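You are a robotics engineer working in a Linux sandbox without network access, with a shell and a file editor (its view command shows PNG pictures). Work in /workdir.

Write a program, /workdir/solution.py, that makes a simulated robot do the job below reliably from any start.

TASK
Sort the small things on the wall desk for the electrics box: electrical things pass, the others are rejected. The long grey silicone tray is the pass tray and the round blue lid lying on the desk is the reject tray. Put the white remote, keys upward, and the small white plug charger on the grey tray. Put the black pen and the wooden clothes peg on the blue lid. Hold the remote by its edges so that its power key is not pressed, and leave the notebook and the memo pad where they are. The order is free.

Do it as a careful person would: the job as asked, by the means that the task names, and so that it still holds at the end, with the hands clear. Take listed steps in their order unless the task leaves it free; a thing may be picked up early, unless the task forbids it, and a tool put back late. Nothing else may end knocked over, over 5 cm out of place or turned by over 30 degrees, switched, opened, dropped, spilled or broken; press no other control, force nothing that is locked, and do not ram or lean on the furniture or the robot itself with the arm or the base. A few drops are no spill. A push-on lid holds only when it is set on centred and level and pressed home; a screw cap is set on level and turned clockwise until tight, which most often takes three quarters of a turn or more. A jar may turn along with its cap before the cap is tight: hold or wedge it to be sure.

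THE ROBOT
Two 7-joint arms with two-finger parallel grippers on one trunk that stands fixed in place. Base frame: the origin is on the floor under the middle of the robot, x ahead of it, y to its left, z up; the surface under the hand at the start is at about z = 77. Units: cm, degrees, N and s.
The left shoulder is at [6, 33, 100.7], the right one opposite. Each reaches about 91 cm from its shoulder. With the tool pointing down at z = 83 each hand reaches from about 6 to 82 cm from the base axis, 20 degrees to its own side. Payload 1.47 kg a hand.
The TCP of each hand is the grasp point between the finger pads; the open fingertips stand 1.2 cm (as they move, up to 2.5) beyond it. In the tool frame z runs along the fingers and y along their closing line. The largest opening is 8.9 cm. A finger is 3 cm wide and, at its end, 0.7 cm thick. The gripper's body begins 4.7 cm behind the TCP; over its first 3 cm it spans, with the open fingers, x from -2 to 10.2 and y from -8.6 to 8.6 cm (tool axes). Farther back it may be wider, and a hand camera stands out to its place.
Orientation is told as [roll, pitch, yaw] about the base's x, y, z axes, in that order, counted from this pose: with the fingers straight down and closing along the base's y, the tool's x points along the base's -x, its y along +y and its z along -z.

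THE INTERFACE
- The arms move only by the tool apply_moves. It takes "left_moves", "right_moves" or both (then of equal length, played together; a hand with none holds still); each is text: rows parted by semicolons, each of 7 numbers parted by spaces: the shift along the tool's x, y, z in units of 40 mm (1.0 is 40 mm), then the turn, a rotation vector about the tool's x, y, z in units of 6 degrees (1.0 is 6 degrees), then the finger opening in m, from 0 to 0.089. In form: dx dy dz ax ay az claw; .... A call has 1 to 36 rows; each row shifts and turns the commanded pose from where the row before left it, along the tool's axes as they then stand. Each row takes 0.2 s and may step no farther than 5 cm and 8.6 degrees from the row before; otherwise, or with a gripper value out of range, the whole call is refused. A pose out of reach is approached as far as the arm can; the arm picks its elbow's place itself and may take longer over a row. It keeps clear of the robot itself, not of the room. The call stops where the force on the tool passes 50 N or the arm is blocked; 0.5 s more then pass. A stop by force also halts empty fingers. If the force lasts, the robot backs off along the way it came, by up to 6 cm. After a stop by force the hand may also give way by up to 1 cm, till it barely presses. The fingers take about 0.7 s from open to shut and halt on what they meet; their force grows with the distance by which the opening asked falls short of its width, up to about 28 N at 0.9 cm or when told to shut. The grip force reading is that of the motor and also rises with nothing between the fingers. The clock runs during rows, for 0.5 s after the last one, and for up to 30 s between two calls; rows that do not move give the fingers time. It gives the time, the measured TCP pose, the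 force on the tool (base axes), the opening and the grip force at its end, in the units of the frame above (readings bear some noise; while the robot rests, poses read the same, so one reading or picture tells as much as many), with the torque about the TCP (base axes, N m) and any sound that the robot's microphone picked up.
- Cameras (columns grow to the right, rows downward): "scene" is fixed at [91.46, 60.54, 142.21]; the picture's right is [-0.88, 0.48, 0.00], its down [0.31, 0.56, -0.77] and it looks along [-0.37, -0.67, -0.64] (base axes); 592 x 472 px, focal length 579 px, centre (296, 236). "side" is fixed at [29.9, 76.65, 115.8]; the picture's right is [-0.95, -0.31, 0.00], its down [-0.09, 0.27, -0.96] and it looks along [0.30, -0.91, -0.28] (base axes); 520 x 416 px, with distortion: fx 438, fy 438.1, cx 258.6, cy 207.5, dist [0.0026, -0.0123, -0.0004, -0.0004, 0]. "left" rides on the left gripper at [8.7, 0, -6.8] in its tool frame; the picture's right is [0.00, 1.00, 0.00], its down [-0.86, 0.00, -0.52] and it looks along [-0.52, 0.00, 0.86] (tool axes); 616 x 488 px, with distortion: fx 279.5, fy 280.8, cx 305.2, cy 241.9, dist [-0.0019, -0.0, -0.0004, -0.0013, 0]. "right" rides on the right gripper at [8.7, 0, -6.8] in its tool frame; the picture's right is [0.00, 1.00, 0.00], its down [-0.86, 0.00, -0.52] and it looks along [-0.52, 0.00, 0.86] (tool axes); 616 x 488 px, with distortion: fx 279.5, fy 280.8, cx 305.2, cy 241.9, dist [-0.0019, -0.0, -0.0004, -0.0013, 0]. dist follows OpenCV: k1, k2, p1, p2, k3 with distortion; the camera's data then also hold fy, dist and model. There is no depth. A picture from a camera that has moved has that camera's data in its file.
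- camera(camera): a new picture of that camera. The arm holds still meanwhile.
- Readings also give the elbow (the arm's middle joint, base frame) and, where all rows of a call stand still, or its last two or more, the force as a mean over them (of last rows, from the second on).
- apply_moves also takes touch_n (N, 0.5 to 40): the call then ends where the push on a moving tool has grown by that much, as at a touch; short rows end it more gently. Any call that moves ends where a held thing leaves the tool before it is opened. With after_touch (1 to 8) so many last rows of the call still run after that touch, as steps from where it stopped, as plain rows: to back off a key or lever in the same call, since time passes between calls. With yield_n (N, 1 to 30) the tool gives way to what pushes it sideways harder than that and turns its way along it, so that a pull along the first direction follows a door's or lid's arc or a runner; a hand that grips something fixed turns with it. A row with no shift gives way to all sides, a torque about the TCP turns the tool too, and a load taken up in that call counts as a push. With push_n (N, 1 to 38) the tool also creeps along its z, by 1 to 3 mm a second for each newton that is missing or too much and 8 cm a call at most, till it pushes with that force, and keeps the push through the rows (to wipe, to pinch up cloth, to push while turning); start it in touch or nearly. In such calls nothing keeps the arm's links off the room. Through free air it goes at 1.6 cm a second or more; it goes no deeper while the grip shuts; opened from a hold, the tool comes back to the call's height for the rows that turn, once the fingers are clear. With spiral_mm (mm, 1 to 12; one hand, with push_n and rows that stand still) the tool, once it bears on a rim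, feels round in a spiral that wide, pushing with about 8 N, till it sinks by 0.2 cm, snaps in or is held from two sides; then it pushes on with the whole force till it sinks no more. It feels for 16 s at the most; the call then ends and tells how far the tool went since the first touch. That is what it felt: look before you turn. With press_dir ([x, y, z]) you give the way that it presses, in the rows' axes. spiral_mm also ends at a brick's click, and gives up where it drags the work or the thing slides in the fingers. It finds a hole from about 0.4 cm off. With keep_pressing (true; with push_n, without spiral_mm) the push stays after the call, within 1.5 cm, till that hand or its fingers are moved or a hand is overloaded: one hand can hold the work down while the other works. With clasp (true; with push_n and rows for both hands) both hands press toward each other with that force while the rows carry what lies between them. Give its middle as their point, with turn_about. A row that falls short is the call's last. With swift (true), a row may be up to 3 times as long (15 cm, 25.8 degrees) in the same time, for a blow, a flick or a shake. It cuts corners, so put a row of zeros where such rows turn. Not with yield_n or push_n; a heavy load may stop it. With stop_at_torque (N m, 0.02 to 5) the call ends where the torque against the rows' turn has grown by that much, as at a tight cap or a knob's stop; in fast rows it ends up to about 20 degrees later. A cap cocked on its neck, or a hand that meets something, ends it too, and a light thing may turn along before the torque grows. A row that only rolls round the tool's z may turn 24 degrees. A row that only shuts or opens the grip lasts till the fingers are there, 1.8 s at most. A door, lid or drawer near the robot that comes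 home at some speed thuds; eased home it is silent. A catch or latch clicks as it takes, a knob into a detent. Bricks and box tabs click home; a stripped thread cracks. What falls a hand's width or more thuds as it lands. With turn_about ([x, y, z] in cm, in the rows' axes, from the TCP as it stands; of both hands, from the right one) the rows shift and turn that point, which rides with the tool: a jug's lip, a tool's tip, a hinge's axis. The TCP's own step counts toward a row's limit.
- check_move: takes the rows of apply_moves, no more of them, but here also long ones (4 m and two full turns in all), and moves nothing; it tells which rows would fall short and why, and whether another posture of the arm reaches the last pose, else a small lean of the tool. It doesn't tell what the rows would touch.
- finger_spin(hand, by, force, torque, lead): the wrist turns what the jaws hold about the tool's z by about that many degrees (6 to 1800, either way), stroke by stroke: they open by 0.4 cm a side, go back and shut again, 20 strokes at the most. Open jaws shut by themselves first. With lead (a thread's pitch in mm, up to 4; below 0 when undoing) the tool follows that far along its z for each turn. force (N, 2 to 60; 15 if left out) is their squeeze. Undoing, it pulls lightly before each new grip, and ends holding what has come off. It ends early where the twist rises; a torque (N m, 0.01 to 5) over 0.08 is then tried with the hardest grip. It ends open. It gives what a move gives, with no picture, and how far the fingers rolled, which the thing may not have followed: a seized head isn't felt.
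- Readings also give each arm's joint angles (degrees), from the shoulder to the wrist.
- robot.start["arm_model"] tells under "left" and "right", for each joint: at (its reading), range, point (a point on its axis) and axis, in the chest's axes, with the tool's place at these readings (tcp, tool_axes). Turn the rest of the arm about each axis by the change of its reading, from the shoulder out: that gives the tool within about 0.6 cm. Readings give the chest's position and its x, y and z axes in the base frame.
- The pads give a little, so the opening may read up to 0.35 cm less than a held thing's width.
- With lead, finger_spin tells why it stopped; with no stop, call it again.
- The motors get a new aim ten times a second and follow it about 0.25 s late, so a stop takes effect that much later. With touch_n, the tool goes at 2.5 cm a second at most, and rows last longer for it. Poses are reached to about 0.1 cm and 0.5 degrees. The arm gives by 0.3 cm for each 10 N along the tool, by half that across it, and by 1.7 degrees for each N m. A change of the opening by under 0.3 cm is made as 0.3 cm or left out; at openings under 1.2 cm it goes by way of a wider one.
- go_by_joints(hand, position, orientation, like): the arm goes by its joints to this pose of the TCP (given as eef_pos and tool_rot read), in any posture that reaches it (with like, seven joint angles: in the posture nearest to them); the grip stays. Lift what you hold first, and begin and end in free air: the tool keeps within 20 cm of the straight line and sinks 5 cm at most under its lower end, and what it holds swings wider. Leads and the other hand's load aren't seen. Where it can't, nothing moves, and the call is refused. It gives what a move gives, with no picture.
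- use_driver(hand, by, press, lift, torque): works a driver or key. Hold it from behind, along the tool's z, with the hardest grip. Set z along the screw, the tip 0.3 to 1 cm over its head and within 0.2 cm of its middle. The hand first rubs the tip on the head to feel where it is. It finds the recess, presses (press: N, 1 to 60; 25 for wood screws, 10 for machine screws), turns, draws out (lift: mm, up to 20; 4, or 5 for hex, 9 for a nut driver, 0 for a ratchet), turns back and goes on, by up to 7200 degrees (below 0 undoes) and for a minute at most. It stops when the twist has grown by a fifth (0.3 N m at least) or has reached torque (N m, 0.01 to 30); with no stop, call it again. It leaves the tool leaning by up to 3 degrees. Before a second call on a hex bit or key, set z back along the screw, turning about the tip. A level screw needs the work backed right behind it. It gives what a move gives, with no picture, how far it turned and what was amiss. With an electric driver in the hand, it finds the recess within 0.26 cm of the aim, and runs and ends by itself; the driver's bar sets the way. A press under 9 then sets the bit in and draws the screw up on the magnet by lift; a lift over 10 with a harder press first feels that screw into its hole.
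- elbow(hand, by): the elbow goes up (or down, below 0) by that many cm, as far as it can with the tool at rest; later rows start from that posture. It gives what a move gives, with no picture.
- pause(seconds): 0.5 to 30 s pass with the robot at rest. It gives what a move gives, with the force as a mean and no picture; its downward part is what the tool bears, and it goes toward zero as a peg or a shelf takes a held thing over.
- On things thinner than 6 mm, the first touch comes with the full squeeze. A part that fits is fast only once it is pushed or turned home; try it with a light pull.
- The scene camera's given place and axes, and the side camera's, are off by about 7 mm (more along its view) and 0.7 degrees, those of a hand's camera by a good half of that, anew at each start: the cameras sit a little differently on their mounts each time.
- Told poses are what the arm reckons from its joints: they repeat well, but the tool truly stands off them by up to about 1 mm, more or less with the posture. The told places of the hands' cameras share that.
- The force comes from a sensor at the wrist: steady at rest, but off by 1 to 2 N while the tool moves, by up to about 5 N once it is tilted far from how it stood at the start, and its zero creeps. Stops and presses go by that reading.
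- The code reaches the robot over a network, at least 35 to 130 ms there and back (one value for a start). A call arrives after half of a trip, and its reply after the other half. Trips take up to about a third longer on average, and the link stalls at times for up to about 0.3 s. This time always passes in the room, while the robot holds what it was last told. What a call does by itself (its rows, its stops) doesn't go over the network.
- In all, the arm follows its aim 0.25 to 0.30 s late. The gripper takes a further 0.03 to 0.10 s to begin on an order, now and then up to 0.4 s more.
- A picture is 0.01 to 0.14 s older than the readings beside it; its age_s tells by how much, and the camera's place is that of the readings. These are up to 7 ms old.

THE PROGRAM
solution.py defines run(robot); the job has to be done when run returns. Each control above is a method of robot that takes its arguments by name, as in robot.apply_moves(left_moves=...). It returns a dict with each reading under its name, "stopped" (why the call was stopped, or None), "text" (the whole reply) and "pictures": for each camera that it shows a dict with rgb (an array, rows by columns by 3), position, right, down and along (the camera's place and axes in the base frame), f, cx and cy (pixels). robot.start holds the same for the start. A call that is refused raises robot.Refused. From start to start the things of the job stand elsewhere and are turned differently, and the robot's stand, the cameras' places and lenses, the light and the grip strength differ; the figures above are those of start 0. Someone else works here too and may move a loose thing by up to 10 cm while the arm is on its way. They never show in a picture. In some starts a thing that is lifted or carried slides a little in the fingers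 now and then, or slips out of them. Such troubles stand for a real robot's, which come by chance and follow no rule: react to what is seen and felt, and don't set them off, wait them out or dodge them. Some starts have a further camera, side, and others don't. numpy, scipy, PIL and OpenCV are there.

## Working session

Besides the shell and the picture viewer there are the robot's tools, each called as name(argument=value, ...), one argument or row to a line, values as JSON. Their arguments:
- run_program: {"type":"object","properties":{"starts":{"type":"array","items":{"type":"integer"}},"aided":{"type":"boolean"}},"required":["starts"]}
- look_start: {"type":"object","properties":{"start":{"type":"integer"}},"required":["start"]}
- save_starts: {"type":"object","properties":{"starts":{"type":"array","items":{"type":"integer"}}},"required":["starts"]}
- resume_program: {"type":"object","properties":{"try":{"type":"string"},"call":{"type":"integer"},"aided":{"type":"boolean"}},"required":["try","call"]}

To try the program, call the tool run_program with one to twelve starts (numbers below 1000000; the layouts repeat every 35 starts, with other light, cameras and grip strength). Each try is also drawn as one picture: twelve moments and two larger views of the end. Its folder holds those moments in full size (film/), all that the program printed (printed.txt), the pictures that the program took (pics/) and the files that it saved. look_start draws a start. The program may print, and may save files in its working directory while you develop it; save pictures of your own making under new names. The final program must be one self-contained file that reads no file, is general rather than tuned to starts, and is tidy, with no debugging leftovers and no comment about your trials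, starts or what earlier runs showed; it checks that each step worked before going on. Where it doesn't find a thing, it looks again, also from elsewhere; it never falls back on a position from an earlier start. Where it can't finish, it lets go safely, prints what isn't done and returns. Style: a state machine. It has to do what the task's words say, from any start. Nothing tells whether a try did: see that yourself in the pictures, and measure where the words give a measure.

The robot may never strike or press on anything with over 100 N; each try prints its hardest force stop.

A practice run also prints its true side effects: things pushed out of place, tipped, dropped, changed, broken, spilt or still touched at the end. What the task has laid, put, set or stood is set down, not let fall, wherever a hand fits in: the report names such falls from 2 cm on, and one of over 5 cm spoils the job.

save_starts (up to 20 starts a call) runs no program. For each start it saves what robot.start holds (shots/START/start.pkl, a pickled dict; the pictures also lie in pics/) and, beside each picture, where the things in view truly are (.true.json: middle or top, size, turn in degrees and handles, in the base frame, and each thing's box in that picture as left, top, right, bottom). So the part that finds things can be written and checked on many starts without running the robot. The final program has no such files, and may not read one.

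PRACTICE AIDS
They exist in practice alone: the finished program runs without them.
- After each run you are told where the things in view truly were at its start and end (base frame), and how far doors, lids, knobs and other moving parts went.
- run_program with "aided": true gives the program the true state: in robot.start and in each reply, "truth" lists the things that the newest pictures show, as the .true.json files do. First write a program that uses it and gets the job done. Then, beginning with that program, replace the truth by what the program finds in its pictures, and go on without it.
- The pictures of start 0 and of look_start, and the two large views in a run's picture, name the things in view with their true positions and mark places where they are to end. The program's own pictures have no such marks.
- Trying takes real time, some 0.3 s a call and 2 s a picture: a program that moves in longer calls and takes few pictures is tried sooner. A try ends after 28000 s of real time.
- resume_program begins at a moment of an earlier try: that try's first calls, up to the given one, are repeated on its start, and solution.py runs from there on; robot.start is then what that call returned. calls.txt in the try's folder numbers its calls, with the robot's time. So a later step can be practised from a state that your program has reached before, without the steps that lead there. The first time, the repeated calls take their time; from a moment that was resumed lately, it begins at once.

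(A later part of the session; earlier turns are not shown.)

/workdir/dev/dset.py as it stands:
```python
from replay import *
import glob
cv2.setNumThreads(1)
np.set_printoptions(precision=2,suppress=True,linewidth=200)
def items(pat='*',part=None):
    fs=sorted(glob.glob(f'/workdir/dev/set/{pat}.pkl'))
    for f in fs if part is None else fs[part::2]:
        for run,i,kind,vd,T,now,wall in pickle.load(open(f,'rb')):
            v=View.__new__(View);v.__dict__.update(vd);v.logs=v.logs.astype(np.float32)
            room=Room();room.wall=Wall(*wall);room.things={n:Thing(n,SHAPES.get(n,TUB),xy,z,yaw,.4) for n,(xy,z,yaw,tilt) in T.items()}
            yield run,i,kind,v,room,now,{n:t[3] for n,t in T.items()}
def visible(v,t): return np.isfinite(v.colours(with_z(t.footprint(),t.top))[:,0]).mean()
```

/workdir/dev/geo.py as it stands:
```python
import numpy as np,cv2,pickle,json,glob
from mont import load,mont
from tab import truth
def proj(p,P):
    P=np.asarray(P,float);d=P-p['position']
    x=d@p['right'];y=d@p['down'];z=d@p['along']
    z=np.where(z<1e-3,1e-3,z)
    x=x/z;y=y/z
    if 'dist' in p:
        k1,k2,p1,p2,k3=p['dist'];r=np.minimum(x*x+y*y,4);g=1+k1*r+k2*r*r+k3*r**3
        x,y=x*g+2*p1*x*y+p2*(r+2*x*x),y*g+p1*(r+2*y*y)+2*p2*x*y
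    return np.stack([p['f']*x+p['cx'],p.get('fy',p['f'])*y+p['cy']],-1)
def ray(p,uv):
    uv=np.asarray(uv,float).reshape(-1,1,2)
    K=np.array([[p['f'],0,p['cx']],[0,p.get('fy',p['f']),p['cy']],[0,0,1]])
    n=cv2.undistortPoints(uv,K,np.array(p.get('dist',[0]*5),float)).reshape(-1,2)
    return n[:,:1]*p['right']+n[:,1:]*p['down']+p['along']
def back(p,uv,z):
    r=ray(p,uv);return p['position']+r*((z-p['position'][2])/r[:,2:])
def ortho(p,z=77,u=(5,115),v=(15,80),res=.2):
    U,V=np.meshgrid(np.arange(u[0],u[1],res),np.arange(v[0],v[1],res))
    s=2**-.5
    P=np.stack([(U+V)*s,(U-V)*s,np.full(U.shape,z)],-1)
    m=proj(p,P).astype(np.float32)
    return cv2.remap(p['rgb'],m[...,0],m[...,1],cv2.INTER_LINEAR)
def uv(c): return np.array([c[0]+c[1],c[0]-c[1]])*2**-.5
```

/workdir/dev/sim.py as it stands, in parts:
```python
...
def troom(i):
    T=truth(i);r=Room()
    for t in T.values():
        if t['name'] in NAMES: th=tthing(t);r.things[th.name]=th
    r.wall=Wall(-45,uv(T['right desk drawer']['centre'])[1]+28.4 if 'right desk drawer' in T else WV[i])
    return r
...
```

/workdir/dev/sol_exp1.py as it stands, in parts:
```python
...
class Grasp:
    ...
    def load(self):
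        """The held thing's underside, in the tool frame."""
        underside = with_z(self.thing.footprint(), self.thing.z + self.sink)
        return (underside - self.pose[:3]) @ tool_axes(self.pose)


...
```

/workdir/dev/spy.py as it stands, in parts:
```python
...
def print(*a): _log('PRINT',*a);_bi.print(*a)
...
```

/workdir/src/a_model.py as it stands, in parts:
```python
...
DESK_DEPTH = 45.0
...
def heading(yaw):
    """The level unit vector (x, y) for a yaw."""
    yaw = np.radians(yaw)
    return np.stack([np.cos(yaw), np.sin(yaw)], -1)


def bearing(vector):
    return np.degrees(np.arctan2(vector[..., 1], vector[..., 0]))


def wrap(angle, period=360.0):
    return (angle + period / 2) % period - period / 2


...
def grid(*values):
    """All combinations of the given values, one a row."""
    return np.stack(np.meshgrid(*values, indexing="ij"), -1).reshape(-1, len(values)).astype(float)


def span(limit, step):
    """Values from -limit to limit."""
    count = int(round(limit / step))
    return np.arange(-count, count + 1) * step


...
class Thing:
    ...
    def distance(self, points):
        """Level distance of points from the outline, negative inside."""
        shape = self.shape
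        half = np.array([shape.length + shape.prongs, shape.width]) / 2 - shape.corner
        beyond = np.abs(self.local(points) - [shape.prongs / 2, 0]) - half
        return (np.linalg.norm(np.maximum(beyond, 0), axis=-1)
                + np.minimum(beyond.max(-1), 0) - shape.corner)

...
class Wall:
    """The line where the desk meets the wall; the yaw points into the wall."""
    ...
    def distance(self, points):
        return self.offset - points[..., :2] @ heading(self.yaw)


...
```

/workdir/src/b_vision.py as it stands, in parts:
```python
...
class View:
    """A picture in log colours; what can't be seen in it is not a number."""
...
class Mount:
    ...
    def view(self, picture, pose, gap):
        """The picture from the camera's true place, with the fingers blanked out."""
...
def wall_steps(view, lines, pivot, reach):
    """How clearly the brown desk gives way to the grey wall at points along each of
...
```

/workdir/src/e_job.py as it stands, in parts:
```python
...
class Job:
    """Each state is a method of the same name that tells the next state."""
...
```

```bash
cd /workdir; cat src/e_job.py
```

```text
# ---------------------------------------------------------------- the state machine

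MOST_TRIES = 8                # approaches to one thing
MOST_TROUBLES = 16
MOST_CHECKS = 3
SURVEY_ROUNDS = 3
LOST = 40.0                   # the error of a thing that may be anywhere
TRAVEL_Z = DESK_Z + 10.0
STATIONS = ((-4, 25), (30, 24), (12, 30), (-20, 20), (52, 24))    # left of the lid, from the wall


class State(Enum):
    ORIENT = auto()           # find the lid and the wall
    SURVEY = auto()           # look for the things whose place isn't known
    CHOOSE = auto()           # plan the next thing's grasp and spot
    APPROACH = auto()         # hover over it and look again
    GRASP = auto()
    HAUL = auto()             # slide a far thing within reach
    CARRY = auto()
    PLACE = auto()
    RECOVER = auto()          # let go safely and draw back
    CHECK = auto()            # see that everything lies where it should
    REPORT = auto()
    END = auto()


def displaced(thing, other):
    """How far a thing's ends lie from those of another sighting of it."""
    turn = np.radians(abs(wrap(thing.yaw - other.yaw, 180)))
    return np.linalg.norm(thing.xy - other.xy) + turn * min(thing.shape.length / 2, 2.0)


def apart(pose, other):
    """Whether a hand's camera has a new view from a pose, after the other."""
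    return np.linalg.norm(pose[:3] - other[:3]) > 12 or abs(wrap(pose[3] - other[3])) > 50


class Job:
    """Each state is a method of the same name that tells the next state."""

    def __init__(self, robot):
        self.robot = robot
        self.room = Room()
        self.sight = Sight(self.room)
        self.hands = {name: Hand(robot, name) for name in HANDS}
        self.hand = self.hands["left"]
        self.sought = set(SHAPES) - {"lid"}
        self.placed = set()
        self.transfer = self.spot = None
        self.hauling = False
        self.failed = []
        self.tries = Counter()
        self.troubles = self.outlooks = self.checks = 0

    def run(self):
        state = State.ORIENT
        while state is not State.END:
            try:
                state = getattr(self, state.name.lower())()
            except (Trouble, self.robot.Refused) as trouble:
                print(f"Trouble in {state.name}: {trouble}")
                self.troubles += 1
                state = State.RECOVER if self.troubles <= MOST_TROUBLES + 2 else State.REPORT

    # ------------------------------------------------------------ states

    def orient(self):
        start = self.robot.start
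        fixed = [View(picture) for name, picture in start["pictures"].items() if name not in HANDS]
        views = [(hand.name, hand.view(start)) for hand in self.hands.values()]
        turns = list(itertools.product(self.hands.values(), (0, -35, 35)))
        while not self.sight.orient([view for _, view in views], fixed):
            if not turns:
                return State.REPORT
            hand, turn = turns.pop(0)
            outward = 5 * np.sign(hand.arm.shoulder[1])
            pose = readiness(hand.arm) + [-3, outward, 3, turn, 35, 0]
            hand.follow(trace(hand.pose, [pose, pose], 3.0))
            views.append((hand.name, hand.view()))
        for camera, view in views:
            self.sight.take_bearings(camera, view)
        return State.SURVEY

    def survey(self):
        visited = []
        for _ in range(SURVEY_ROUNDS):
            for xy, distance in self.targets():
                if not self.sought and self.outlooks >= 2:
                    return State.CHOOSE
                if self.go_to_lookout(xy, distance, visited):
                    self.outlooks += 1
                    self.look()
            self.sought -= {"memo", "notebook"}
            for name in self.sought & set(self.room.things):
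                self.room.things[name] = replace(self.room.things[name], error=LOST)
        return State.CHOOSE

    def choose(self):
        self.placed = {name for name in self.placed if self.lies_right(name)}
        for name in GOALS:
            if name not in self.placed and self.tries[name] < MOST_TRIES and self.plan(name):
                return State.APPROACH
        return State.CHECK

    def approach(self):
        grasp, name = self.transfer, self.transfer.thing.name
        self.tries[name] += 1
        self.take_hand(grasp.arm.name)
        self.reach_out(backed(grasp.pose, HOVER), grasp.opening)
        self.sought.add(name)
        if name not in self.look():
            self.failed.append(grasp)
            return State.SURVEY
        if (self.plan(name) and self.transfer.arm is grasp.arm
                and self.hand.is_at(backed(self.transfer.pose, HOVER), 2.5, 16)):
            return State.GRASP
        return State.CHOOSE

    def grasp(self):
        grasp, hand, name = self.transfer, self.hand, self.transfer.thing.name
        above = (grasp.thing.top + 0.7 - grasp.footing) / -tool_axes(grasp.pose)[2, 2]
        hand.opening = grasp.opening
        hand.go([backed(grasp.pose, HOVER), backed(grasp.pose, min(above, HOVER))], 1.5)
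        if name not in self.look([name]) or displaced(self.room.things[name], grasp.thing) > 0.9:
            raise Trouble(f"the {name} is not where it was")
        touched = hand.feel(shifted(grasp.pose, 0.7 * UP), grasp.footing - DESK_Z + 1.6, 2.5)
        felt, planned = (carried(finger_points(grasp.opening), pose)[:, 2].min() - grasp.footing
                         for pose in (hand.pose, grasp.pose))
        if not touched or felt > 0.45:
            raise Trouble(f"the fingers did not come down beside the {name}")
        level = hand.pose[2] + planned - grasp.sink + 0.03
        hand.follow(np.array([[*grasp.pose[:2], level, *grasp.pose[3:]]]))
        hand.set_fingers(grasp.grip.shut, gripping=True)
        if hand.holds and self.hauling:
            return State.HAUL
        width = grasp.grip.width(grasp.thing.shape)
        if not hand.holds or not 0.55 * width < hand.gap < width + 0.7:
            raise Trouble(f"the fingers did not close on the {name}")
        return State.CARRY

    def haul(self):
        way = self.spot[:2] - self.transfer.thing.xy
        self.hand.go([shifted(self.hand.pose, [*way, 0.1])], 0.7)
        self.let_go(2.5)
        self.look()
        return State.SURVEY

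    def carry(self):
        grasp, hand = self.transfer, self.hand
        height = max(grasp.thing.z, self.spot[2], DESK_Z + 1.2) + grasp.grip.rise
        floor = grasp.pose[2] - grasp.sink + height - grasp.thing.z

        def over(spot):
            return grasp.moved_to(np.array([*spot[:2], height, spot[3]]))

        hand.go([shifted(hand.pose, (floor - hand.pose[2]) * UP)], 1.0)
        for _ in range(3):
            self.make_sure_of_hold()
            self.travel(over(self.spot), hand.opening, floor)
            self.make_sure_of_hold()
            self.look()
            spots, costs = tray_spots(self.room, grasp.thing)
            change = np.abs(wrap(spots[:, 3] - self.spot[3])) / 20
            self.spot, _ = best_spot(self.room, grasp, spots, costs + change)
            if self.spot is None:
                raise Trouble(f"there is no room for the {grasp.thing.name}")
            if hand.is_at(over(self.spot), 2.0, 12):
                return State.PLACE
        raise Trouble(f"the {GOALS[grasp.thing.name]} does not stay in its place")

    def place(self):
        grasp, hand, name = self.transfer, self.hand, self.transfer.thing.name
        pose = grasp.moved_to(self.spot)
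        hand.go([shifted(pose, (hand.pose[2] - pose[2]) * UP)], 1.0)
        touched = hand.feel(shifted(pose, 1.2 * UP), 3.4, 4.0)
        self.make_sure_of_hold()
        if not touched:
            raise Trouble(f"nothing bears the {name}")
        self.placed.add(name)
        self.let_go(1.0)
        self.look()
        return State.SURVEY

    def recover(self):
        grasp, hand = self.transfer, self.hand
        if grasp:
            self.failed.append(grasp)
            self.sought.add(grasp.thing.name)
        if hand.holds:
            hand.set_fingers(hand.opening, gripping=True)
        if hand.holds:
            hand.feel(hand.pose, grasp.thing_at(hand.pose, 0).z - DESK_Z + 1.5, 4.0)
            self.room.fallen.add(grasp.thing.name)
            self.let_go(1.5)
        elif hand.gripping:
            hand.follow(between(hand.pose, shifted(hand.pose, 2 * UP), 1.0))
            self.room.fallen.add(grasp.thing.name)
            self.let_go(2.5)
        else:
            self.draw_back()
        self.transfer = None
        if self.troubles > MOST_TROUBLES or not self.room.wall:
            return State.REPORT
        self.look()
        return State.SURVEY

    def check(self):
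        self.checks += 1
        self.sought |= set(GOALS) | set(GOALS.values())
        self.survey()
        self.placed = {name for name in self.placed if self.lies_right(name)}
        if self.placed == set(GOALS) or self.checks >= MOST_CHECKS:
            return State.REPORT
        return State.CHOOSE

    def report(self):
        for name, tray in GOALS.items():
            if name in self.sought:
                print(f"Not done: the {name} could not be found.")
            elif not self.lies_right(name):
                print(f"Not done: the {name} is not on the {tray}.")
        return State.END

    # ------------------------------------------------------------ steps

    def look(self, names=SHAPES):
        """Updates the room from the working hand's camera, and tells what it shows."""
        view = self.hand.view()
        if self.hand.holds:
            load = self.transfer.thing_at(self.hand.pose, 0.0)
            view.hide(corners(load))
            names = [name for name in names if name != load.name]
        seen = self.sight.study(self.hand.name, view, names, self.sought)
        self.sought -= seen
        return seen

    def let_go(self, error):
        """Opens the fingers and draws back; the thing is then sought where they left it."""
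        grasp, hand = self.transfer, self.hand
        thing = grasp.thing_at(hand.pose, error)
        support = float(self.room.support(thing.name, thing.xy))
        self.room.things[thing.name] = replace(thing, z=support)
        self.sought.add(thing.name)
        self.transfer = None
        hand.set_fingers(grasp.opening, gripping=False, rise=grasp.sink + 0.05)
        self.draw_back()

    def draw_back(self):
        pose = self.hand.pose
        back = min(HOVER, (TRAVEL_Z - pose[2]) / -tool_axes(pose)[2, 2])
        if back > 0.5:
            self.hand.follow(trace(pose, [backed(pose, back)] * 2, 1.5))

    def targets(self):
        """Points of the desk to look at, and from how far: first where sought things were."""
        for name in SHAPES:
            if name in self.sought and name in self.room.things:
                yield self.room.things[name].xy, 34.0 if name in SUPPORTS else 26.0
        wall, lid = self.room.wall, self.room.things["lid"]
        for left, depth in STATIONS:
            yield lid.xy + turned(np.array([wall.distance(lid.xy) - depth, left]), wall.yaw), 36.0

    def lies_right(self, name):
        if not {name, GOALS[name]} <= set(self.room.things):
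            return False
        tray = self.room.things[GOALS[name]]
        return tray.distance(self.room.things[name].footprint()).max() + tray.shape.rim < 0.8

    def make_sure_of_hold(self):
        if not self.hand.holds:
            raise Trouble(f"the {self.transfer.thing.name} slipped out")

    def plan(self, name):
        """Plans a thing's grasp and its spot, or else a haul.  Tells whether there is a way."""
        self.transfer = self.spot = None
        if {name, GOALS[name]} & self.sought:
            return False
        room, thing = self.room, self.room.things[name]
        candidates = [grasp for hand in self.hands.values()
                      for grasp in self.options(hand, thing, GRIPS[name])]
        self.transfer, self.spot = best_transfer(room, candidates, *tray_spots(room, thing))
        self.hauling = self.transfer is None
        for hand in self.hands.values():
            if self.transfer is None:
                candidates = self.options(hand, thing, HAULS.get(name, ()))
                spots, costs = desk_spots(room, thing, hand.arm)
                self.transfer, self.spot = best_transfer(room, candidates, spots, costs)
        return self.transfer is not None

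    def options(self, hand, thing, grips):
        """A hand's grasps; those at hand are cheaper, and those like a failed one dearer."""
        here = hand.pose
        failed = np.reshape([other.pose for other in self.failed
                             if other.arm is hand.arm and other.thing.name == thing.name], (-1, 6))
        for grasp in grasps(self.room, hand.arm, thing, grips):
            away = np.any(np.abs(here - grasp.pose) > [2 * HOVER] * 3 + [13] * 3)
            failures = np.all(np.abs(failed - grasp.pose) < [1.5] * 3 + [13] * 3, 1).sum()
            yield replace(grasp, cost=grasp.cost + 1.5 * away + 3 * failures)

    def reach_out(self, pose, opening):
        """Takes the empty hand to a pose, and sees that its arm arrives in a good posture."""
        if not self.hand.wound:
            self.travel(pose, opening)
        if self.hand.wound:
            self.travel(readiness(self.hand.arm), WIDE_OPEN)
            self.hand.unwind()
            self.travel(pose, opening)

    def travel(self, pose, opening, floor=TRAVEL_Z):
        hand = self.hand
        grasp = self.transfer if hand.holds else None
        stops = route(self.room, hand.arm, hand.pose, pose, max(opening, hand.gap), floor, grasp)
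        if stops is None:
            raise Trouble(f"there is no free way for the {hand.name} hand")
        hand.opening = opening
        hand.go(stops, 1.5 if grasp else 3.0)

    def take_hand(self, name):
        """Makes a hand the working one, with the other out of its way."""
        for hand in self.hands.values():
            pose = parking(self.room, hand.arm)
            if hand.name != name and not hand.is_at(pose, 6.0, 20):
                self.hand = hand
                self.travel(pose, WIDE_OPEN)
        self.hand = self.hands[name]

    def go_to_lookout(self, xy, distance, visited):
        """Takes a camera to a new place from which it sees a point.  Tells whether it has."""
        options = [(cost + 3.0 * (hand is not self.hand), hand, pose)
                   for hand in self.hands.values()
                   for pose, cost in lookouts(self.room, hand.arm, xy, distance)
                   if all(apart(pose, other) for other in visited)]
        for _, hand, pose in sorted(options, key=lambda option: option[0])[:4]:
            if route(self.room, hand.arm, hand.pose, pose, WIDE_OPEN, TRAVEL_Z):
                visited.append(pose)
                self.take_hand(hand.name)
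                self.reach_out(pose, WIDE_OPEN)
                return True
        return False


def run(robot):
    Job(robot).run()
```

```bash
cd /workdir; sed -n 1,105p src/b_vision.py; cat dev/wall2.py; cat dev/ori.py; cat dev/c1.py; cat dev/spy.py; cat dev/sub.py
```

```text
# ---------------------------------------------------------------- seeing

COLOUR_AXES = np.float32([[1 / 3, 1 / 3, 1 / 3], [-1, 0, 1], [-0.5, 1, -0.5]])
MOUNT_SHIFTS = grid(span(1.2, 0.1), span(1.2, 0.1), span(2.2, 0.2))
HOUSING_SLOPE = 0.72          # from there down a hand's camera sees its own housing
SIDE_PROBES = 8
COARSEST = 0.4                # the largest pixel on the desk that is of any use
FINE_ENOUGH = 0.25            # and the largest by which things are told apart
FARTHEST_MOVE = 12.0          # a thing that has left its place is first looked for so near


def pick(image, columns, rows):
    return cv2.remap(image, np.ascontiguousarray(columns), np.ascontiguousarray(rows),
                     cv2.INTER_LINEAR, borderValue=(np.nan,) * 4)


def average(values, unseen=0.0):
    """The mean along the last axis, with a stand-in for what can't be seen."""
    return np.nan_to_num(values, nan=unseen).mean(-1)


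class View:
    """A picture in log colours; what can't be seen in it is not a number."""

    def __init__(self, picture):
        self.lens = np.array([[picture["f"], 0, picture["cx"]],
                              [0, picture.get("fy", picture["f"]), picture["cy"]], [0, 0, 1]])
        self.axes = np.array([picture["right"], picture["down"], picture["along"]])
        self.position = np.array(picture["position"], float)
        self.desk_colour = None
        rgb = cv2.undistort(picture["rgb"], self.lens, np.array(picture.get("dist", [0.0] * 5)))
        rgb = cv2.GaussianBlur(rgb.astype(np.float32), (0, 0), 1.0)
        self.logs = np.log(rgb + 8) @ COLOUR_AXES.T
        self.glare = rgb.min(-1) > 245
        self.logs[:2] = self.logs[-2:] = self.logs[:, :2] = self.logs[:, -2:] = np.nan

    def pixels(self, points):
        image = (points - self.position) @ (self.lens @ self.axes).T
        return (image[..., :2] / np.maximum(image[..., 2:], 0.5)).astype(np.float32)

    def hide(self, points):
        """Blanks out the convex body with these corners."""
        points = points[(points - self.position) @ self.axes[2] > 0.5]
        if len(points):
            mask = np.zeros(self.logs.shape[:2], np.uint8)
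            cv2.fillConvexPoly(mask, cv2.convexHull(self.pixels(points).astype(np.int32)), 1)
            self.logs[cv2.dilate(mask, np.ones((7, 7))) > 0] = np.nan

    def colours(self, points):
        pixels = self.pixels(points).reshape(-1, points.shape[-2], 2)
        return pick(self.logs, pixels[..., 0], pixels[..., 1]).reshape(points.shape)

    def grain(self, xy):
        """The size of a pixel at those points on the desk."""
        way = with_z(xy, DESK_Z) - self.position
        return np.sum(way ** 2, -1) / np.abs(way[..., 2]) / self.lens[0, 0]

    def desk_points(self, wall, step):
        """The points of a grid over the desk that show well."""
        xy = self.position[:2] + grid(span(75, step), span(75, step))
        height, width = self.logs.shape[:2]
        columns, rows = np.clip(self.pixels(with_z(xy, DESK_Z + 1)), 0, [width - 1, height - 1]).T
        keep = np.isfinite(self.logs[rows.astype(int), columns.astype(int), 0])
        if wall:
            keep &= np.abs(wall.distance(xy) - DESK_DEPTH / 2) < DESK_DEPTH / 2
        return xy[keep & (self.grain(xy) < COARSEST)]


class Mount:
    """Learns from the outlines of its own fingers how a hand's camera truly sits."""

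    def __init__(self):
        self.evidence = -0.01 * np.sum((MOUNT_SHIFTS * [1, 1, 0.5]) ** 2, 1)

    def view(self, picture, pose, gap):
        """The picture from the camera's true place, with the fingers blanked out."""
        view = View(picture)
        tip = np.array([0, gap / 2, finger_reach(gap)])
        outline = tip + [(1.5, 0.8, -1.5), (1.5, 0.7, 0), (1.5, 0, 0), (-1.5, 0, 0), (-1.5, 0, -3)]
        links = np.vstack([tip + grid((-1.6, 1.6), (0.3, 2.3), (-3.4,)),
                           grid((-1.6, 1.6), (0.5, 7.0), (-6.5,))])
        finger = finger_points(gap)
        mirrors = np.array([[1, 1, 1], [1, -1, 1]])
        if gap > 5.5:
            for mirror in mirrors:
                self.weigh(view, carried(outline * mirror, pose))
        view.position += MOUNT_SHIFTS[self.evidence.argmax()] @ view.axes
        for mirror, part in itertools.product(mirrors, (finger[finger[:, 1] > 0], links)):
            view.hide(carried(part * mirror, pose))
        view.logs[int(view.lens[1, 2] + HOUSING_SLOPE * view.lens[1, 1]):] = np.nan
        return view

    def weigh(self, view, corners):
        for start, end in zip(corners, corners[1:]):
            along = view.pixels(end) - view.pixels(start)
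            across = along[::-1] * np.float32([2, -2]) / np.linalg.norm(along)
            edge = np.linspace(start, end, 7)[1:-1] - (MOUNT_SHIFTS @ view.axes)[:, None]
            one, other = (pick(view.logs, *np.moveaxis(view.pixels(edge) + step, -1, 0))
                          for step in (across, -across))
            change = np.linalg.norm((one - other) * [3, 1.2, 1.4], axis=-1)
            self.evidence += average(np.tanh(change))


from sim import *
def steps(view,lines,pivot,far):
    reach=1.5
    inward, along = heading(lines[:, :1]), heading(lines[:, :1] + 90)
    xy = lines[:, 1:, None] * inward + (along @ pivot + span(50, 2.5))[..., None] * along
    grain = view.grain(xy)
    reach = np.clip(2.5 * grain, reach, 2.0)[..., None]
    desk,*wall=(view.colours(with_z(xy + beyond * inward, DESK_Z))[..., 1] for beyond in (-reach, reach, reach + 3,*[reach+f for f in far]))
    w=np.minimum(wall[0],wall[1])
    for x in wall[2:]: w=np.fmin(w,x)+0*w
    s=np.tanh((w-desk)/.25)
    return np.where(grain<1,np.maximum(s,-.2),np.nan)
def score(tag,views,T):
    lid=T.things['lid'];out=[]
    lines = grid(bearing(lid.xy) + span(90, 2), np.arange(6, DESK_DEPTH - 8));true=(np.abs(lines[:,0]+45)<12)&(np.abs(lines[:,1]-T.wall.distance(lid.xy))<6)
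    lines[:, 1] += heading(lines[:, 0]) @ lid.xy
    for far in((),(10,20)):
        S=np.array([steps(v,lines,lid.xy,far) for v in views])
        a=np.nansum(S,(0,2));b=np.nansum(S-.35,(0,2));c=np.nansum(S-.35,2).max(0)
        out.append('  '.join('%5.1f/%5.1f'%(x[true].max(),x[~true].max()) for x in(a,b,c)))
    print(tag.ljust(12),' | '.join(out),flush=True)
part=int(sys.argv[1])
for i in sorted(int(d.split('/')[-1]) for d in glob.glob('/workdir/shots/*'))[part::2]:
    r=R();r.start=load(i);r.Refused=KeyError;J=Job(r);start=r.start;T=troom(i%35)
    score(f'H {i}',[h.view(start) for h in J.hands.values()],T)
    for n in('scene','side'): score(f'{n} {i}',[View(start['pictures'][n])],T)
for run in('017_start48','017_start77','017_start47','016_start43','016_start44','016_start46','016_start47','016_start48')[part::2]:
    score('F '+run[2:3]+run[-2:],[v for i,h,v,*_ in looks(run) if 0<i<=(6 if run<'017' or run[-2:]!='47' else 4)*(2 if run<'017' else 1)],troom(int(run[-2:])%35))
from sim import *
for i in sorted(int(d.split('/')[-1]) for d in glob.glob('/workdir/shots/*'))[int(sys.argv[1])::2]:
    r=R();r.start=load(i);r.Refused=KeyError;J=Job(r);start=r.start;T=troom(i%35)
    fixed=[View(p) for n,p in start['pictures'].items() if n not in HANDS]
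    views=[(h.name,h.view(start)) for h in J.hands.values()]
    ok=J.sight.orient([v for _,v in views],fixed)
    if not ok: print(i,'FAILED',list(start['pictures']));continue
    for c,v in views: J.sight.take_bearings(c,v)
    lid=J.room.things['lid'];t=T.things['lid'];w=J.room.wall
    print(i,len(start['pictures']),'lid err %.1f (%.1f)'%(np.linalg.norm(lid.xy-t.xy),lid.error),'wall yaw %.1f off@lid %.1f'%(w.yaw+45,w.distance(t.xy)-T.wall.distance(t.xy)),'tub' in J.room.things and 'tub' in T.things and np.linalg.norm(J.room.things['tub'].xy-T.things['tub'].xy).round(1),'tub' in J.room.things)
from replay import *
for run in sys.argv[1:]:
    V=[(i,h.name,v) for i,h,v,*_ in looks(run) if 0<i<=6]
    for k in range(1,len(V)+1):
        room=Room();s=Sight(room);ok=s.orient([v for *_,v in V[:k]],[])
        print(run,k,ok,room.things.get('lid') and room.things['lid'].xy.round(1),room.wall)


import pickle as _pk,builtins as _bi,time as _tm
_F=open('dbg.txt','w')
def _log(*a): _bi.print(*a,file=_F,flush=True)
def print(*a): _log('PRINT',*a);_bi.print(*a)
_NAMES={'air conditioner remote':('remote',90),'silicone iron rest':('tray',90),'pen':('pen',-90),'blue tub lid':('lid',0),'clothes peg':('peg',0),'plug charger':('charger',0),'notebook':('notebook',90),'memo pad':('memo',90),'wet wipes tub':('tub',0)}
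def _tthing(t):
    n,dy=_NAMES[t['name']];xy=np.array(t['centre'][:2]);yaw=t['yaw']+dy
    if n=='charger': xy=xy-.85*heading(yaw)
    if n=='peg' and t['tilt']<45: xy=xy+.38*heading(yaw+90)
    if n=='pen': xy=xy-.4*heading(yaw)
    return Thing(n,SHAPES.get(n,TUB),xy,t['foot_top_z'][0],yaw,t['tilt'])
class _Spy:
    def __init__(s,r): s.r=r;s.start=r.start;s.Refused=r.Refused;s.log=[('start',{},r.start)];s.truth={}
    def __getattr__(s,n):
        f=getattr(s.r,n)
        def g(**k):
            r=f(**k);s.log.append((n,k,r))
            if n=='camera': s.truth={_NAMES[t['name']][0]:_tthing(t) for t in r.get('truth',[]) if t['name'] in _NAMES}
            if n in('apply_moves','elbow','go_by_joints'):
                h=k.get('hand') or ('left' if 'left_moves' in k else 'right')
                _log('   .',len(s.log)-1,r['clock'],h,k[h+'_moves'].count(';')+1 if n=='apply_moves' else n,r[h+'_eef_pos'],r[h+'_tool_rot'],'F',r[h+'_contact_force'],'gap',r[h+'_finger_gap'],'q',np.round(r[h+'_joint angles']).astype(int).tolist(),'e',np.round(r[h+'_elbow']).astype(int).tolist(),*[l for l in r['text'].split('\n') if 'reach' in l],'STOP '+str(r['stopped'])[:90] if r['stopped'] else '')
            return r
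        return g
class _Job(Job):
    def look(s,names=SHAPES):
        t0=_tm.process_time();old=dict(s.room.things);seen=super().look(names);out=[]
        for n in [*SHAPES,'tub']:
            a=s.room.things.get(n);b=s.robot.truth.get(n)
            if n in seen or a is not old.get(n):
                m=n+('' if a is not old.get(n) else '=')+('*' if a.shape is not SHAPES.get(n,TUB) else '')
                if n in old and displaced(a,old[n])>1.5 and n not in('lid','tub'): m+=' MOVED(%.1f)'%displaced(a,old[n])
                if b:
                    e=b.local(a.xy);dy=0 if n in('lid','tub') else wrap(a.yaw-b.yaw,360 if n in('peg','charger','remote') else 180)
                    m+='(%.1f %.1f %.0f%s)'%(*e,dy,' tilt%d'%b.error if b.error>3 and n not in('lid','pen') else '')+(' BAD' if np.linalg.norm(e)>1.2 or abs(wrap(dy,180))>8 else '')
                out.append(m)
        _log('  look',len(s.robot.log)-1,s.hand.name,' '.join(out),'| sought',*sorted(s.sought),'| cpu %.1f'%(_tm.process_time()-t0))
        return seen
    def plan(s,name):
        t0=_tm.process_time();ok=super().plan(name);g=s.transfer
        if ok: _log('  plan',name,'HAUL'*s.hauling,g.arm.name,g.pose.round(1).tolist(),'open %.1f w %.1f foot %.1f cost %.1f'%(g.opening,g.grip.width(g.thing.shape),g.footing,g.cost),'spot',s.spot.round(1).tolist(),'cpu %.1f'%(_tm.process_time()-t0))
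        else: _log('  NO PLAN',name,s.room.things.get(name) and (s.room.things[name].xy.round(1),round(s.room.things[name].yaw)))
        return ok
for _s in State:
    if _s is not State.END:
        def _w(self,_n=_s.name.lower()):
            _log(_n.upper());return getattr(Job,_n)(self)
        setattr(_Job,_s.name.lower(),_w)
def run(robot):
    robot=_Spy(robot)
    try: _Job(robot).run()
    finally: _pk.dump(robot.log,open('log.pkl','wb'))
def sub(p,*pairs):
    p='/workdir/'+p;s=open(p).read()
    for a,b in zip(pairs[::2],pairs[1::2]):
        assert s.count(a)==1,(p,a,s.count(a));s=s.replace(a,b)
    open(p,'w').write(s)
```

```bash
cd /workdir/dev; cat > wall3.py <<'E'
from sim import *
def score(tag,views,fixed,T):
    lid=T.things['lid'];out=[]
    lines = grid(bearing(lid.xy) + span(90, 2), np.arange(6, DESK_DEPTH - 8));true=(np.abs(lines[:,0]+45)<12)&(np.abs(lines[:,1]-T.wall.distance(lid.xy))<6)
    lines[:, 1] += heading(lines[:, 0]) @ lid.xy
    H=np.array([np.nansum(wall_steps(v,lines,lid.xy,1.5)[0]-.35,1) for v in views])
    F=np.array([np.nansum(wall_steps(v,lines,lid.xy,1.5)[0]-.35,1) for v in fixed]).reshape(-1,len(lines))
    for e in (H.sum(0),np.maximum(H,-1).sum(0),H.sum(0)+np.maximum(F,0).sum(0),np.maximum(np.vstack([H,F]),-1).sum(0),np.maximum(np.vstack([H,F[:1]]),-1).sum(0)):
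        b=lines[e.argmax()];w=Wall(*b)
        out.append('%5.1f/%5.1f (%4.1f %4.1f)'%(e[true].max(),e[~true].max(),wrap(w.yaw+45),w.distance(lid.xy)-T.wall.distance(lid.xy)))
    print(tag.ljust(6),' | '.join(out),flush=True)
part=int(sys.argv[1])
for i in sorted(int(d.split('/')[-1]) for d in glob.glob('/workdir/shots/*'))[part::2]:
    r=R();r.start=load(i);r.Refused=KeyError;J=Job(r);start=r.start;T=troom(i%35)
    score(f'H {i}',[h.view(start) for h in J.hands.values()],[View(start['pictures'][n]) for n in ('scene','side') if n in start['pictures']],T)
E
(python wall3.py 0 > w0.txt &  python wall3.py 1 > w1.txt; wait); cat w0.txt w1.txt
```

```text
H 0     14.5/ -0.8 ( 0.9 -0.4) |  14.5/  0.7 ( 0.9 -0.4) |  25.2/ -0.8 ( 0.9 -1.4) |  25.2/ -1.3 ( 0.9 -1.4) |  18.8/ -0.3 ( 0.9 -0.4)
H 2     13.5/  0.2 (-1.1 -1.4) |  13.5/  0.2 (-1.1 -1.4) |  22.6/  0.4 ( 0.9 -0.4) |  21.6/ -0.5 ( 0.9 -0.4) |  22.6/  0.4 ( 0.9 -0.4)
H 4     15.6/ -2.2 (-1.2 -1.1) |  15.6/ -0.3 (-1.2 -1.1) |  37.4/ -1.7 ( 0.8 -1.1) |  37.4/ -0.4 ( 0.8 -1.1) |  26.0/ -1.3 ( 0.8 -1.1)
H 6     16.3/ -3.6 (-0.5 -1.1) |  16.3/  0.2 (-0.5 -1.1) |  30.9/ -3.6 (-0.5 -0.1) |  30.9/  0.3 (-0.5 -0.1) |  30.8/ -0.8 ( 1.5 -0.1)
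H 8     12.2/ -3.6 ( 1.2  0.1) |  12.2/  0.7 ( 1.2  0.1) |  12.2/ -3.6 ( 1.2  0.1) |  11.2/ -0.3 ( 1.2  0.1) |  11.2/ -0.3 ( 1.2  0.1)
H 10    11.6/ -2.8 ( 0.9 -1.4) |  11.6/  0.4 ( 0.9 -1.4) |  21.8/ -2.8 (-1.1 -1.4) |  21.8/ -1.5 (-1.1 -1.4) |  19.1/ -0.6 ( 0.9 -1.4)
H 12    13.3/  2.4 ( 0.8  0.2) |  13.3/  2.4 ( 0.8  0.2) |  24.0/  2.4 ( 0.8 -0.8) |  24.0/  3.4 ( 0.8 -0.8) |  19.8/  1.4 ( 0.8 -0.8)
H 14     6.5/ -3.2 ( 0.0 -0.2) |   6.5/ -1.7 ( 0.0 -0.2) |  10.8/ -3.2 ( 0.0 -0.2) |  10.6/ -1.8 ( 0.0 -1.2) |  10.8/ -0.8 ( 0.0 -0.2)
H 16    10.5/  0.0 ( 0.5 -0.3) |  10.5/  0.4 ( 0.5 -0.3) |  16.0/  0.0 ( 0.5 -1.3) |  15.5/ -1.0 (-1.5 -1.3) |  16.0/  0.0 ( 0.5 -1.3)
H 18    13.3/ -0.5 (-1.0 -1.2) |  13.3/  0.6 (-1.0 -1.2) |  23.6/ -0.5 (-1.0 -1.2) |  22.6/  0.4 (-1.0 -1.2) |  23.6/ -0.4 (-1.0 -1.2)
H 70    11.3/ -0.2 ( 0.9 -0.4) |  11.3/  0.5 ( 0.9 -0.4) |  20.5/ -0.2 ( 0.9 -1.4) |  19.5/ -0.1 ( 0.9 -1.4) |  20.5/ -0.5 ( 0.9 -1.4)
H 72    19.5/  0.9 (-1.1 -0.4) |  19.5/  0.9 (-1.1 -0.4) |  32.1/  0.9 (-1.1 -0.4) |  31.8/ -1.1 ( 0.9  0.6) |  32.1/ -0.1 (-1.1 -0.4)
H 74    18.5/  0.4 ( 0.8 -1.1) |  18.5/  0.6 ( 0.8 -1.1) |  34.0/  0.4 ( 0.8 -1.1) |  34.0/ -1.3 ( 0.8 -1.1) |  30.3/ -0.4 ( 0.8 -1.1)
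H 76    20.3/ -4.2 (-0.5 -0.1) |  20.3/ -1.0 (-0.5 -0.1) |  23.1/ -4.2 (-0.5 -0.1) |  22.1/ -3.0 (-0.5 -0.1) |  19.3/ -2.0 (-0.5 -0.1)
H 78    16.9/ -0.0 ( 1.2  0.1) |  16.9/  1.2 ( 1.2  0.1) |  31.4/ -0.0 (-0.8  0.1) |  31.4/  1.1 (-0.8  0.1) |  31.3/  0.2 ( 1.2  0.1)
H 80    11.1/ -1.1 ( 0.9 -1.4) |  11.1/  0.9 ( 0.9 -1.4) |  23.6/ -1.1 (-1.1 -0.4) |  23.6/ -0.3 (-1.1 -0.4) |  20.9/ -0.1 ( 0.9 -1.4)
H 82    14.4/ -0.7 ( 0.8 -0.8) |  14.4/  0.4 ( 0.8 -0.8) |  28.3/ -0.7 ( 0.8 -0.8) |  28.3/ -1.6 ( 0.8 -0.8) |  23.2/ -0.6 ( 0.8 -0.8)
H 84     7.6/  0.0 ( 0.0 -0.2) |   7.6/  0.0 ( 0.0 -0.2) |  11.2/  0.0 ( 0.0 -0.2) |  10.2/ -0.4 ( 0.0 -0.2) |  11.2/  0.1 ( 0.0 -0.2)
H 86    15.0/  0.2 ( 0.5 -0.3) |  15.0/  0.2 ( 0.5 -0.3) |  20.1/  0.9 ( 0.5 -0.3) |  19.1/  0.9 ( 0.5 -0.3) |  14.0/  0.2 ( 0.5 -0.3)
H 88    13.5/ -2.2 (-1.0 -1.2) |  13.5/  0.3 (-1.0 -1.2) |  23.4/ -2.2 (-1.0  0.8) |  23.4/ -1.7 (-1.0  0.8) |  20.6/ -0.7 ( 1.0  0.8)
H 1     15.4/  0.1 (-1.7 -0.2) |  15.4/  1.1 (-1.7 -0.2) |  27.9/  0.1 ( 0.3 -1.2) |  27.9/  0.1 ( 0.3 -1.2) |  27.1/  1.1 ( 0.3 -0.2)
H 3     18.7/ -3.0 (-1.0 -0.7) |  18.7/ -0.8 (-1.0 -0.7) |  18.7/ -3.0 (-1.0 -0.7) |  17.7/ -0.3 (-1.0 -0.7) |  17.7/ -1.8 (-1.0 -0.7)
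H 5     12.6/  0.0 ( 0.1 -0.3) |  12.6/  0.8 ( 0.1 -0.3) |  35.1/  0.1 ( 0.1 -0.3) |  35.1/ -0.0 ( 0.1 -0.3) |  22.5/  1.0 ( 0.1  0.7)
H 7     11.0/ -0.8 (-0.2 -1.2) |  11.0/  0.8 (-0.2 -1.2) |  20.1/ -0.8 (-0.2  0.8) |  20.1/ -0.8 (-0.2  0.8) |  18.5/ -0.2 (-0.2  0.8)
H 9     11.4/  0.0 ( 0.2 -0.7) |  11.4/  0.6 ( 0.2 -0.7) |  27.6/  0.0 ( 0.2  0.3) |  27.6/ -1.4 ( 0.2  0.3) |  23.7/ -0.4 ( 0.2 -0.7)
H 11    16.9/ -3.1 ( 0.7 -0.2) |  16.9/  0.1 ( 0.7 -0.2) |  29.4/ -3.1 ( 0.7 -0.2) |  29.4/ -1.9 ( 0.7 -0.2) |  24.6/ -0.9 ( 0.7 -0.2)
H 13    13.3/  1.3 ( 1.1 -0.2) |  13.3/  1.3 ( 1.1 -0.2) |  21.0/  1.3 (-0.9 -0.2) |  21.0/  0.3 (-0.9 -0.2) |  16.6/  0.3 ( 1.1 -0.2)
H 15     6.4/  0.7 ( 1.7 -0.2) |   6.4/  0.7 ( 1.7 -0.2) |  18.1/  0.7 (-2.3 -0.2) |  18.1/  0.4 (-2.3 -0.2) |  18.1/  0.3 (-0.3 -0.2)
H 17    16.2/ -0.9 ( 1.1 -0.2) |  16.2/ -0.4 ( 1.1 -0.2) |  22.4/ -0.9 ( 1.1 -0.2) |  21.4/ -2.0 ( 1.1 -0.2) |  22.4/ -1.0 ( 1.1 -0.2)
H 19    11.1/ -3.1 ( 0.3 -0.1) |  11.1/ -0.7 ( 0.3 -0.1) |  16.6/ -3.1 ( 0.3 -0.1) |  16.6/ -2.0 ( 0.3 -0.1) |  14.9/ -1.0 ( 0.3 -0.1)
H 71     8.6/  0.0 ( 2.3 -0.2) |   8.6/  0.4 ( 2.3 -0.2) |  26.5/  0.2 ( 2.3 -0.2) |  26.5/  1.1 ( 2.3 -0.2) |  18.2/  0.0 ( 0.3 -0.2)
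H 73    12.8/  0.1 (-1.0 -0.7) |  12.8/  0.3 (-1.0 -0.7) |  20.9/  1.4 (-1.0 -0.7) |  19.9/  0.4 (-1.0 -0.7) |  20.9/ -0.7 (-1.0 -0.7)
H 75    15.7/  0.0 ( 2.1 -0.3) |  15.7/  1.3 ( 2.1 -0.3) |  36.0/  0.0 ( 0.1 -0.3) |  36.0/ -0.7 ( 0.1 -0.3) |  31.2/  0.3 ( 0.1 -1.3)
H 77    16.2/ -2.3 (-0.2 -0.2) |  16.2/  0.8 (-0.2 -0.2) |  23.8/ -2.3 (-0.2 -1.2) |  23.8/ -1.2 (-0.2 -1.2) |  22.6/ -0.2 (-0.2 -1.2)
H 79    20.1/ -3.7 ( 0.2 -0.7) |  20.1/ -1.0 ( 0.2 -0.7) |  27.5/ -3.7 ( 0.2 -0.7) |  26.5/ -2.0 ( 0.2 -0.7) |  19.1/ -2.0 ( 0.2 -0.7)
H 81    11.2/ -4.4 ( 0.7 -0.2) |  11.2/ -0.5 ( 0.7 -0.2) |  11.2/ -4.4 ( 0.7 -0.2) |   9.2/ -2.0 ( 0.7 -0.2) |  10.2/ -1.5 ( 0.7 -0.2)
H 83     9.2/  0.8 ( 1.1  0.8) |   9.2/  0.8 ( 1.1  0.8) |  19.0/  0.8 (-0.9 -0.2) |  18.0/ -1.2 (-0.9 -0.2) |  19.0/ -0.2 (-0.9 -0.2)
H 85    10.5/  0.0 (-2.3 -0.2) |  10.5/  0.0 (-2.3 -0.2) |  29.6/  0.0 (-0.3  0.8) |  29.6/ -2.0 (-0.3  0.8) |  21.3/ -1.0 (-0.3  0.8)
H 87    17.8/ -2.3 ( 1.1 -0.2) |  17.8/  0.0 ( 1.1 -0.2) |  21.4/ -2.3 (-0.9 -1.2) |  20.4/ -2.0 (-0.9 -1.2) |  21.4/ -1.0 (-0.9 -1.2)
H 89    10.6/  1.6 ( 0.3 -0.1) |  10.6/  1.6 ( 0.3 -0.1) |  12.1/  1.6 ( 0.3  0.9) |  11.1/ -0.4 ( 0.3  0.9) |  12.1/  0.6 ( 0.3  0.9)
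```

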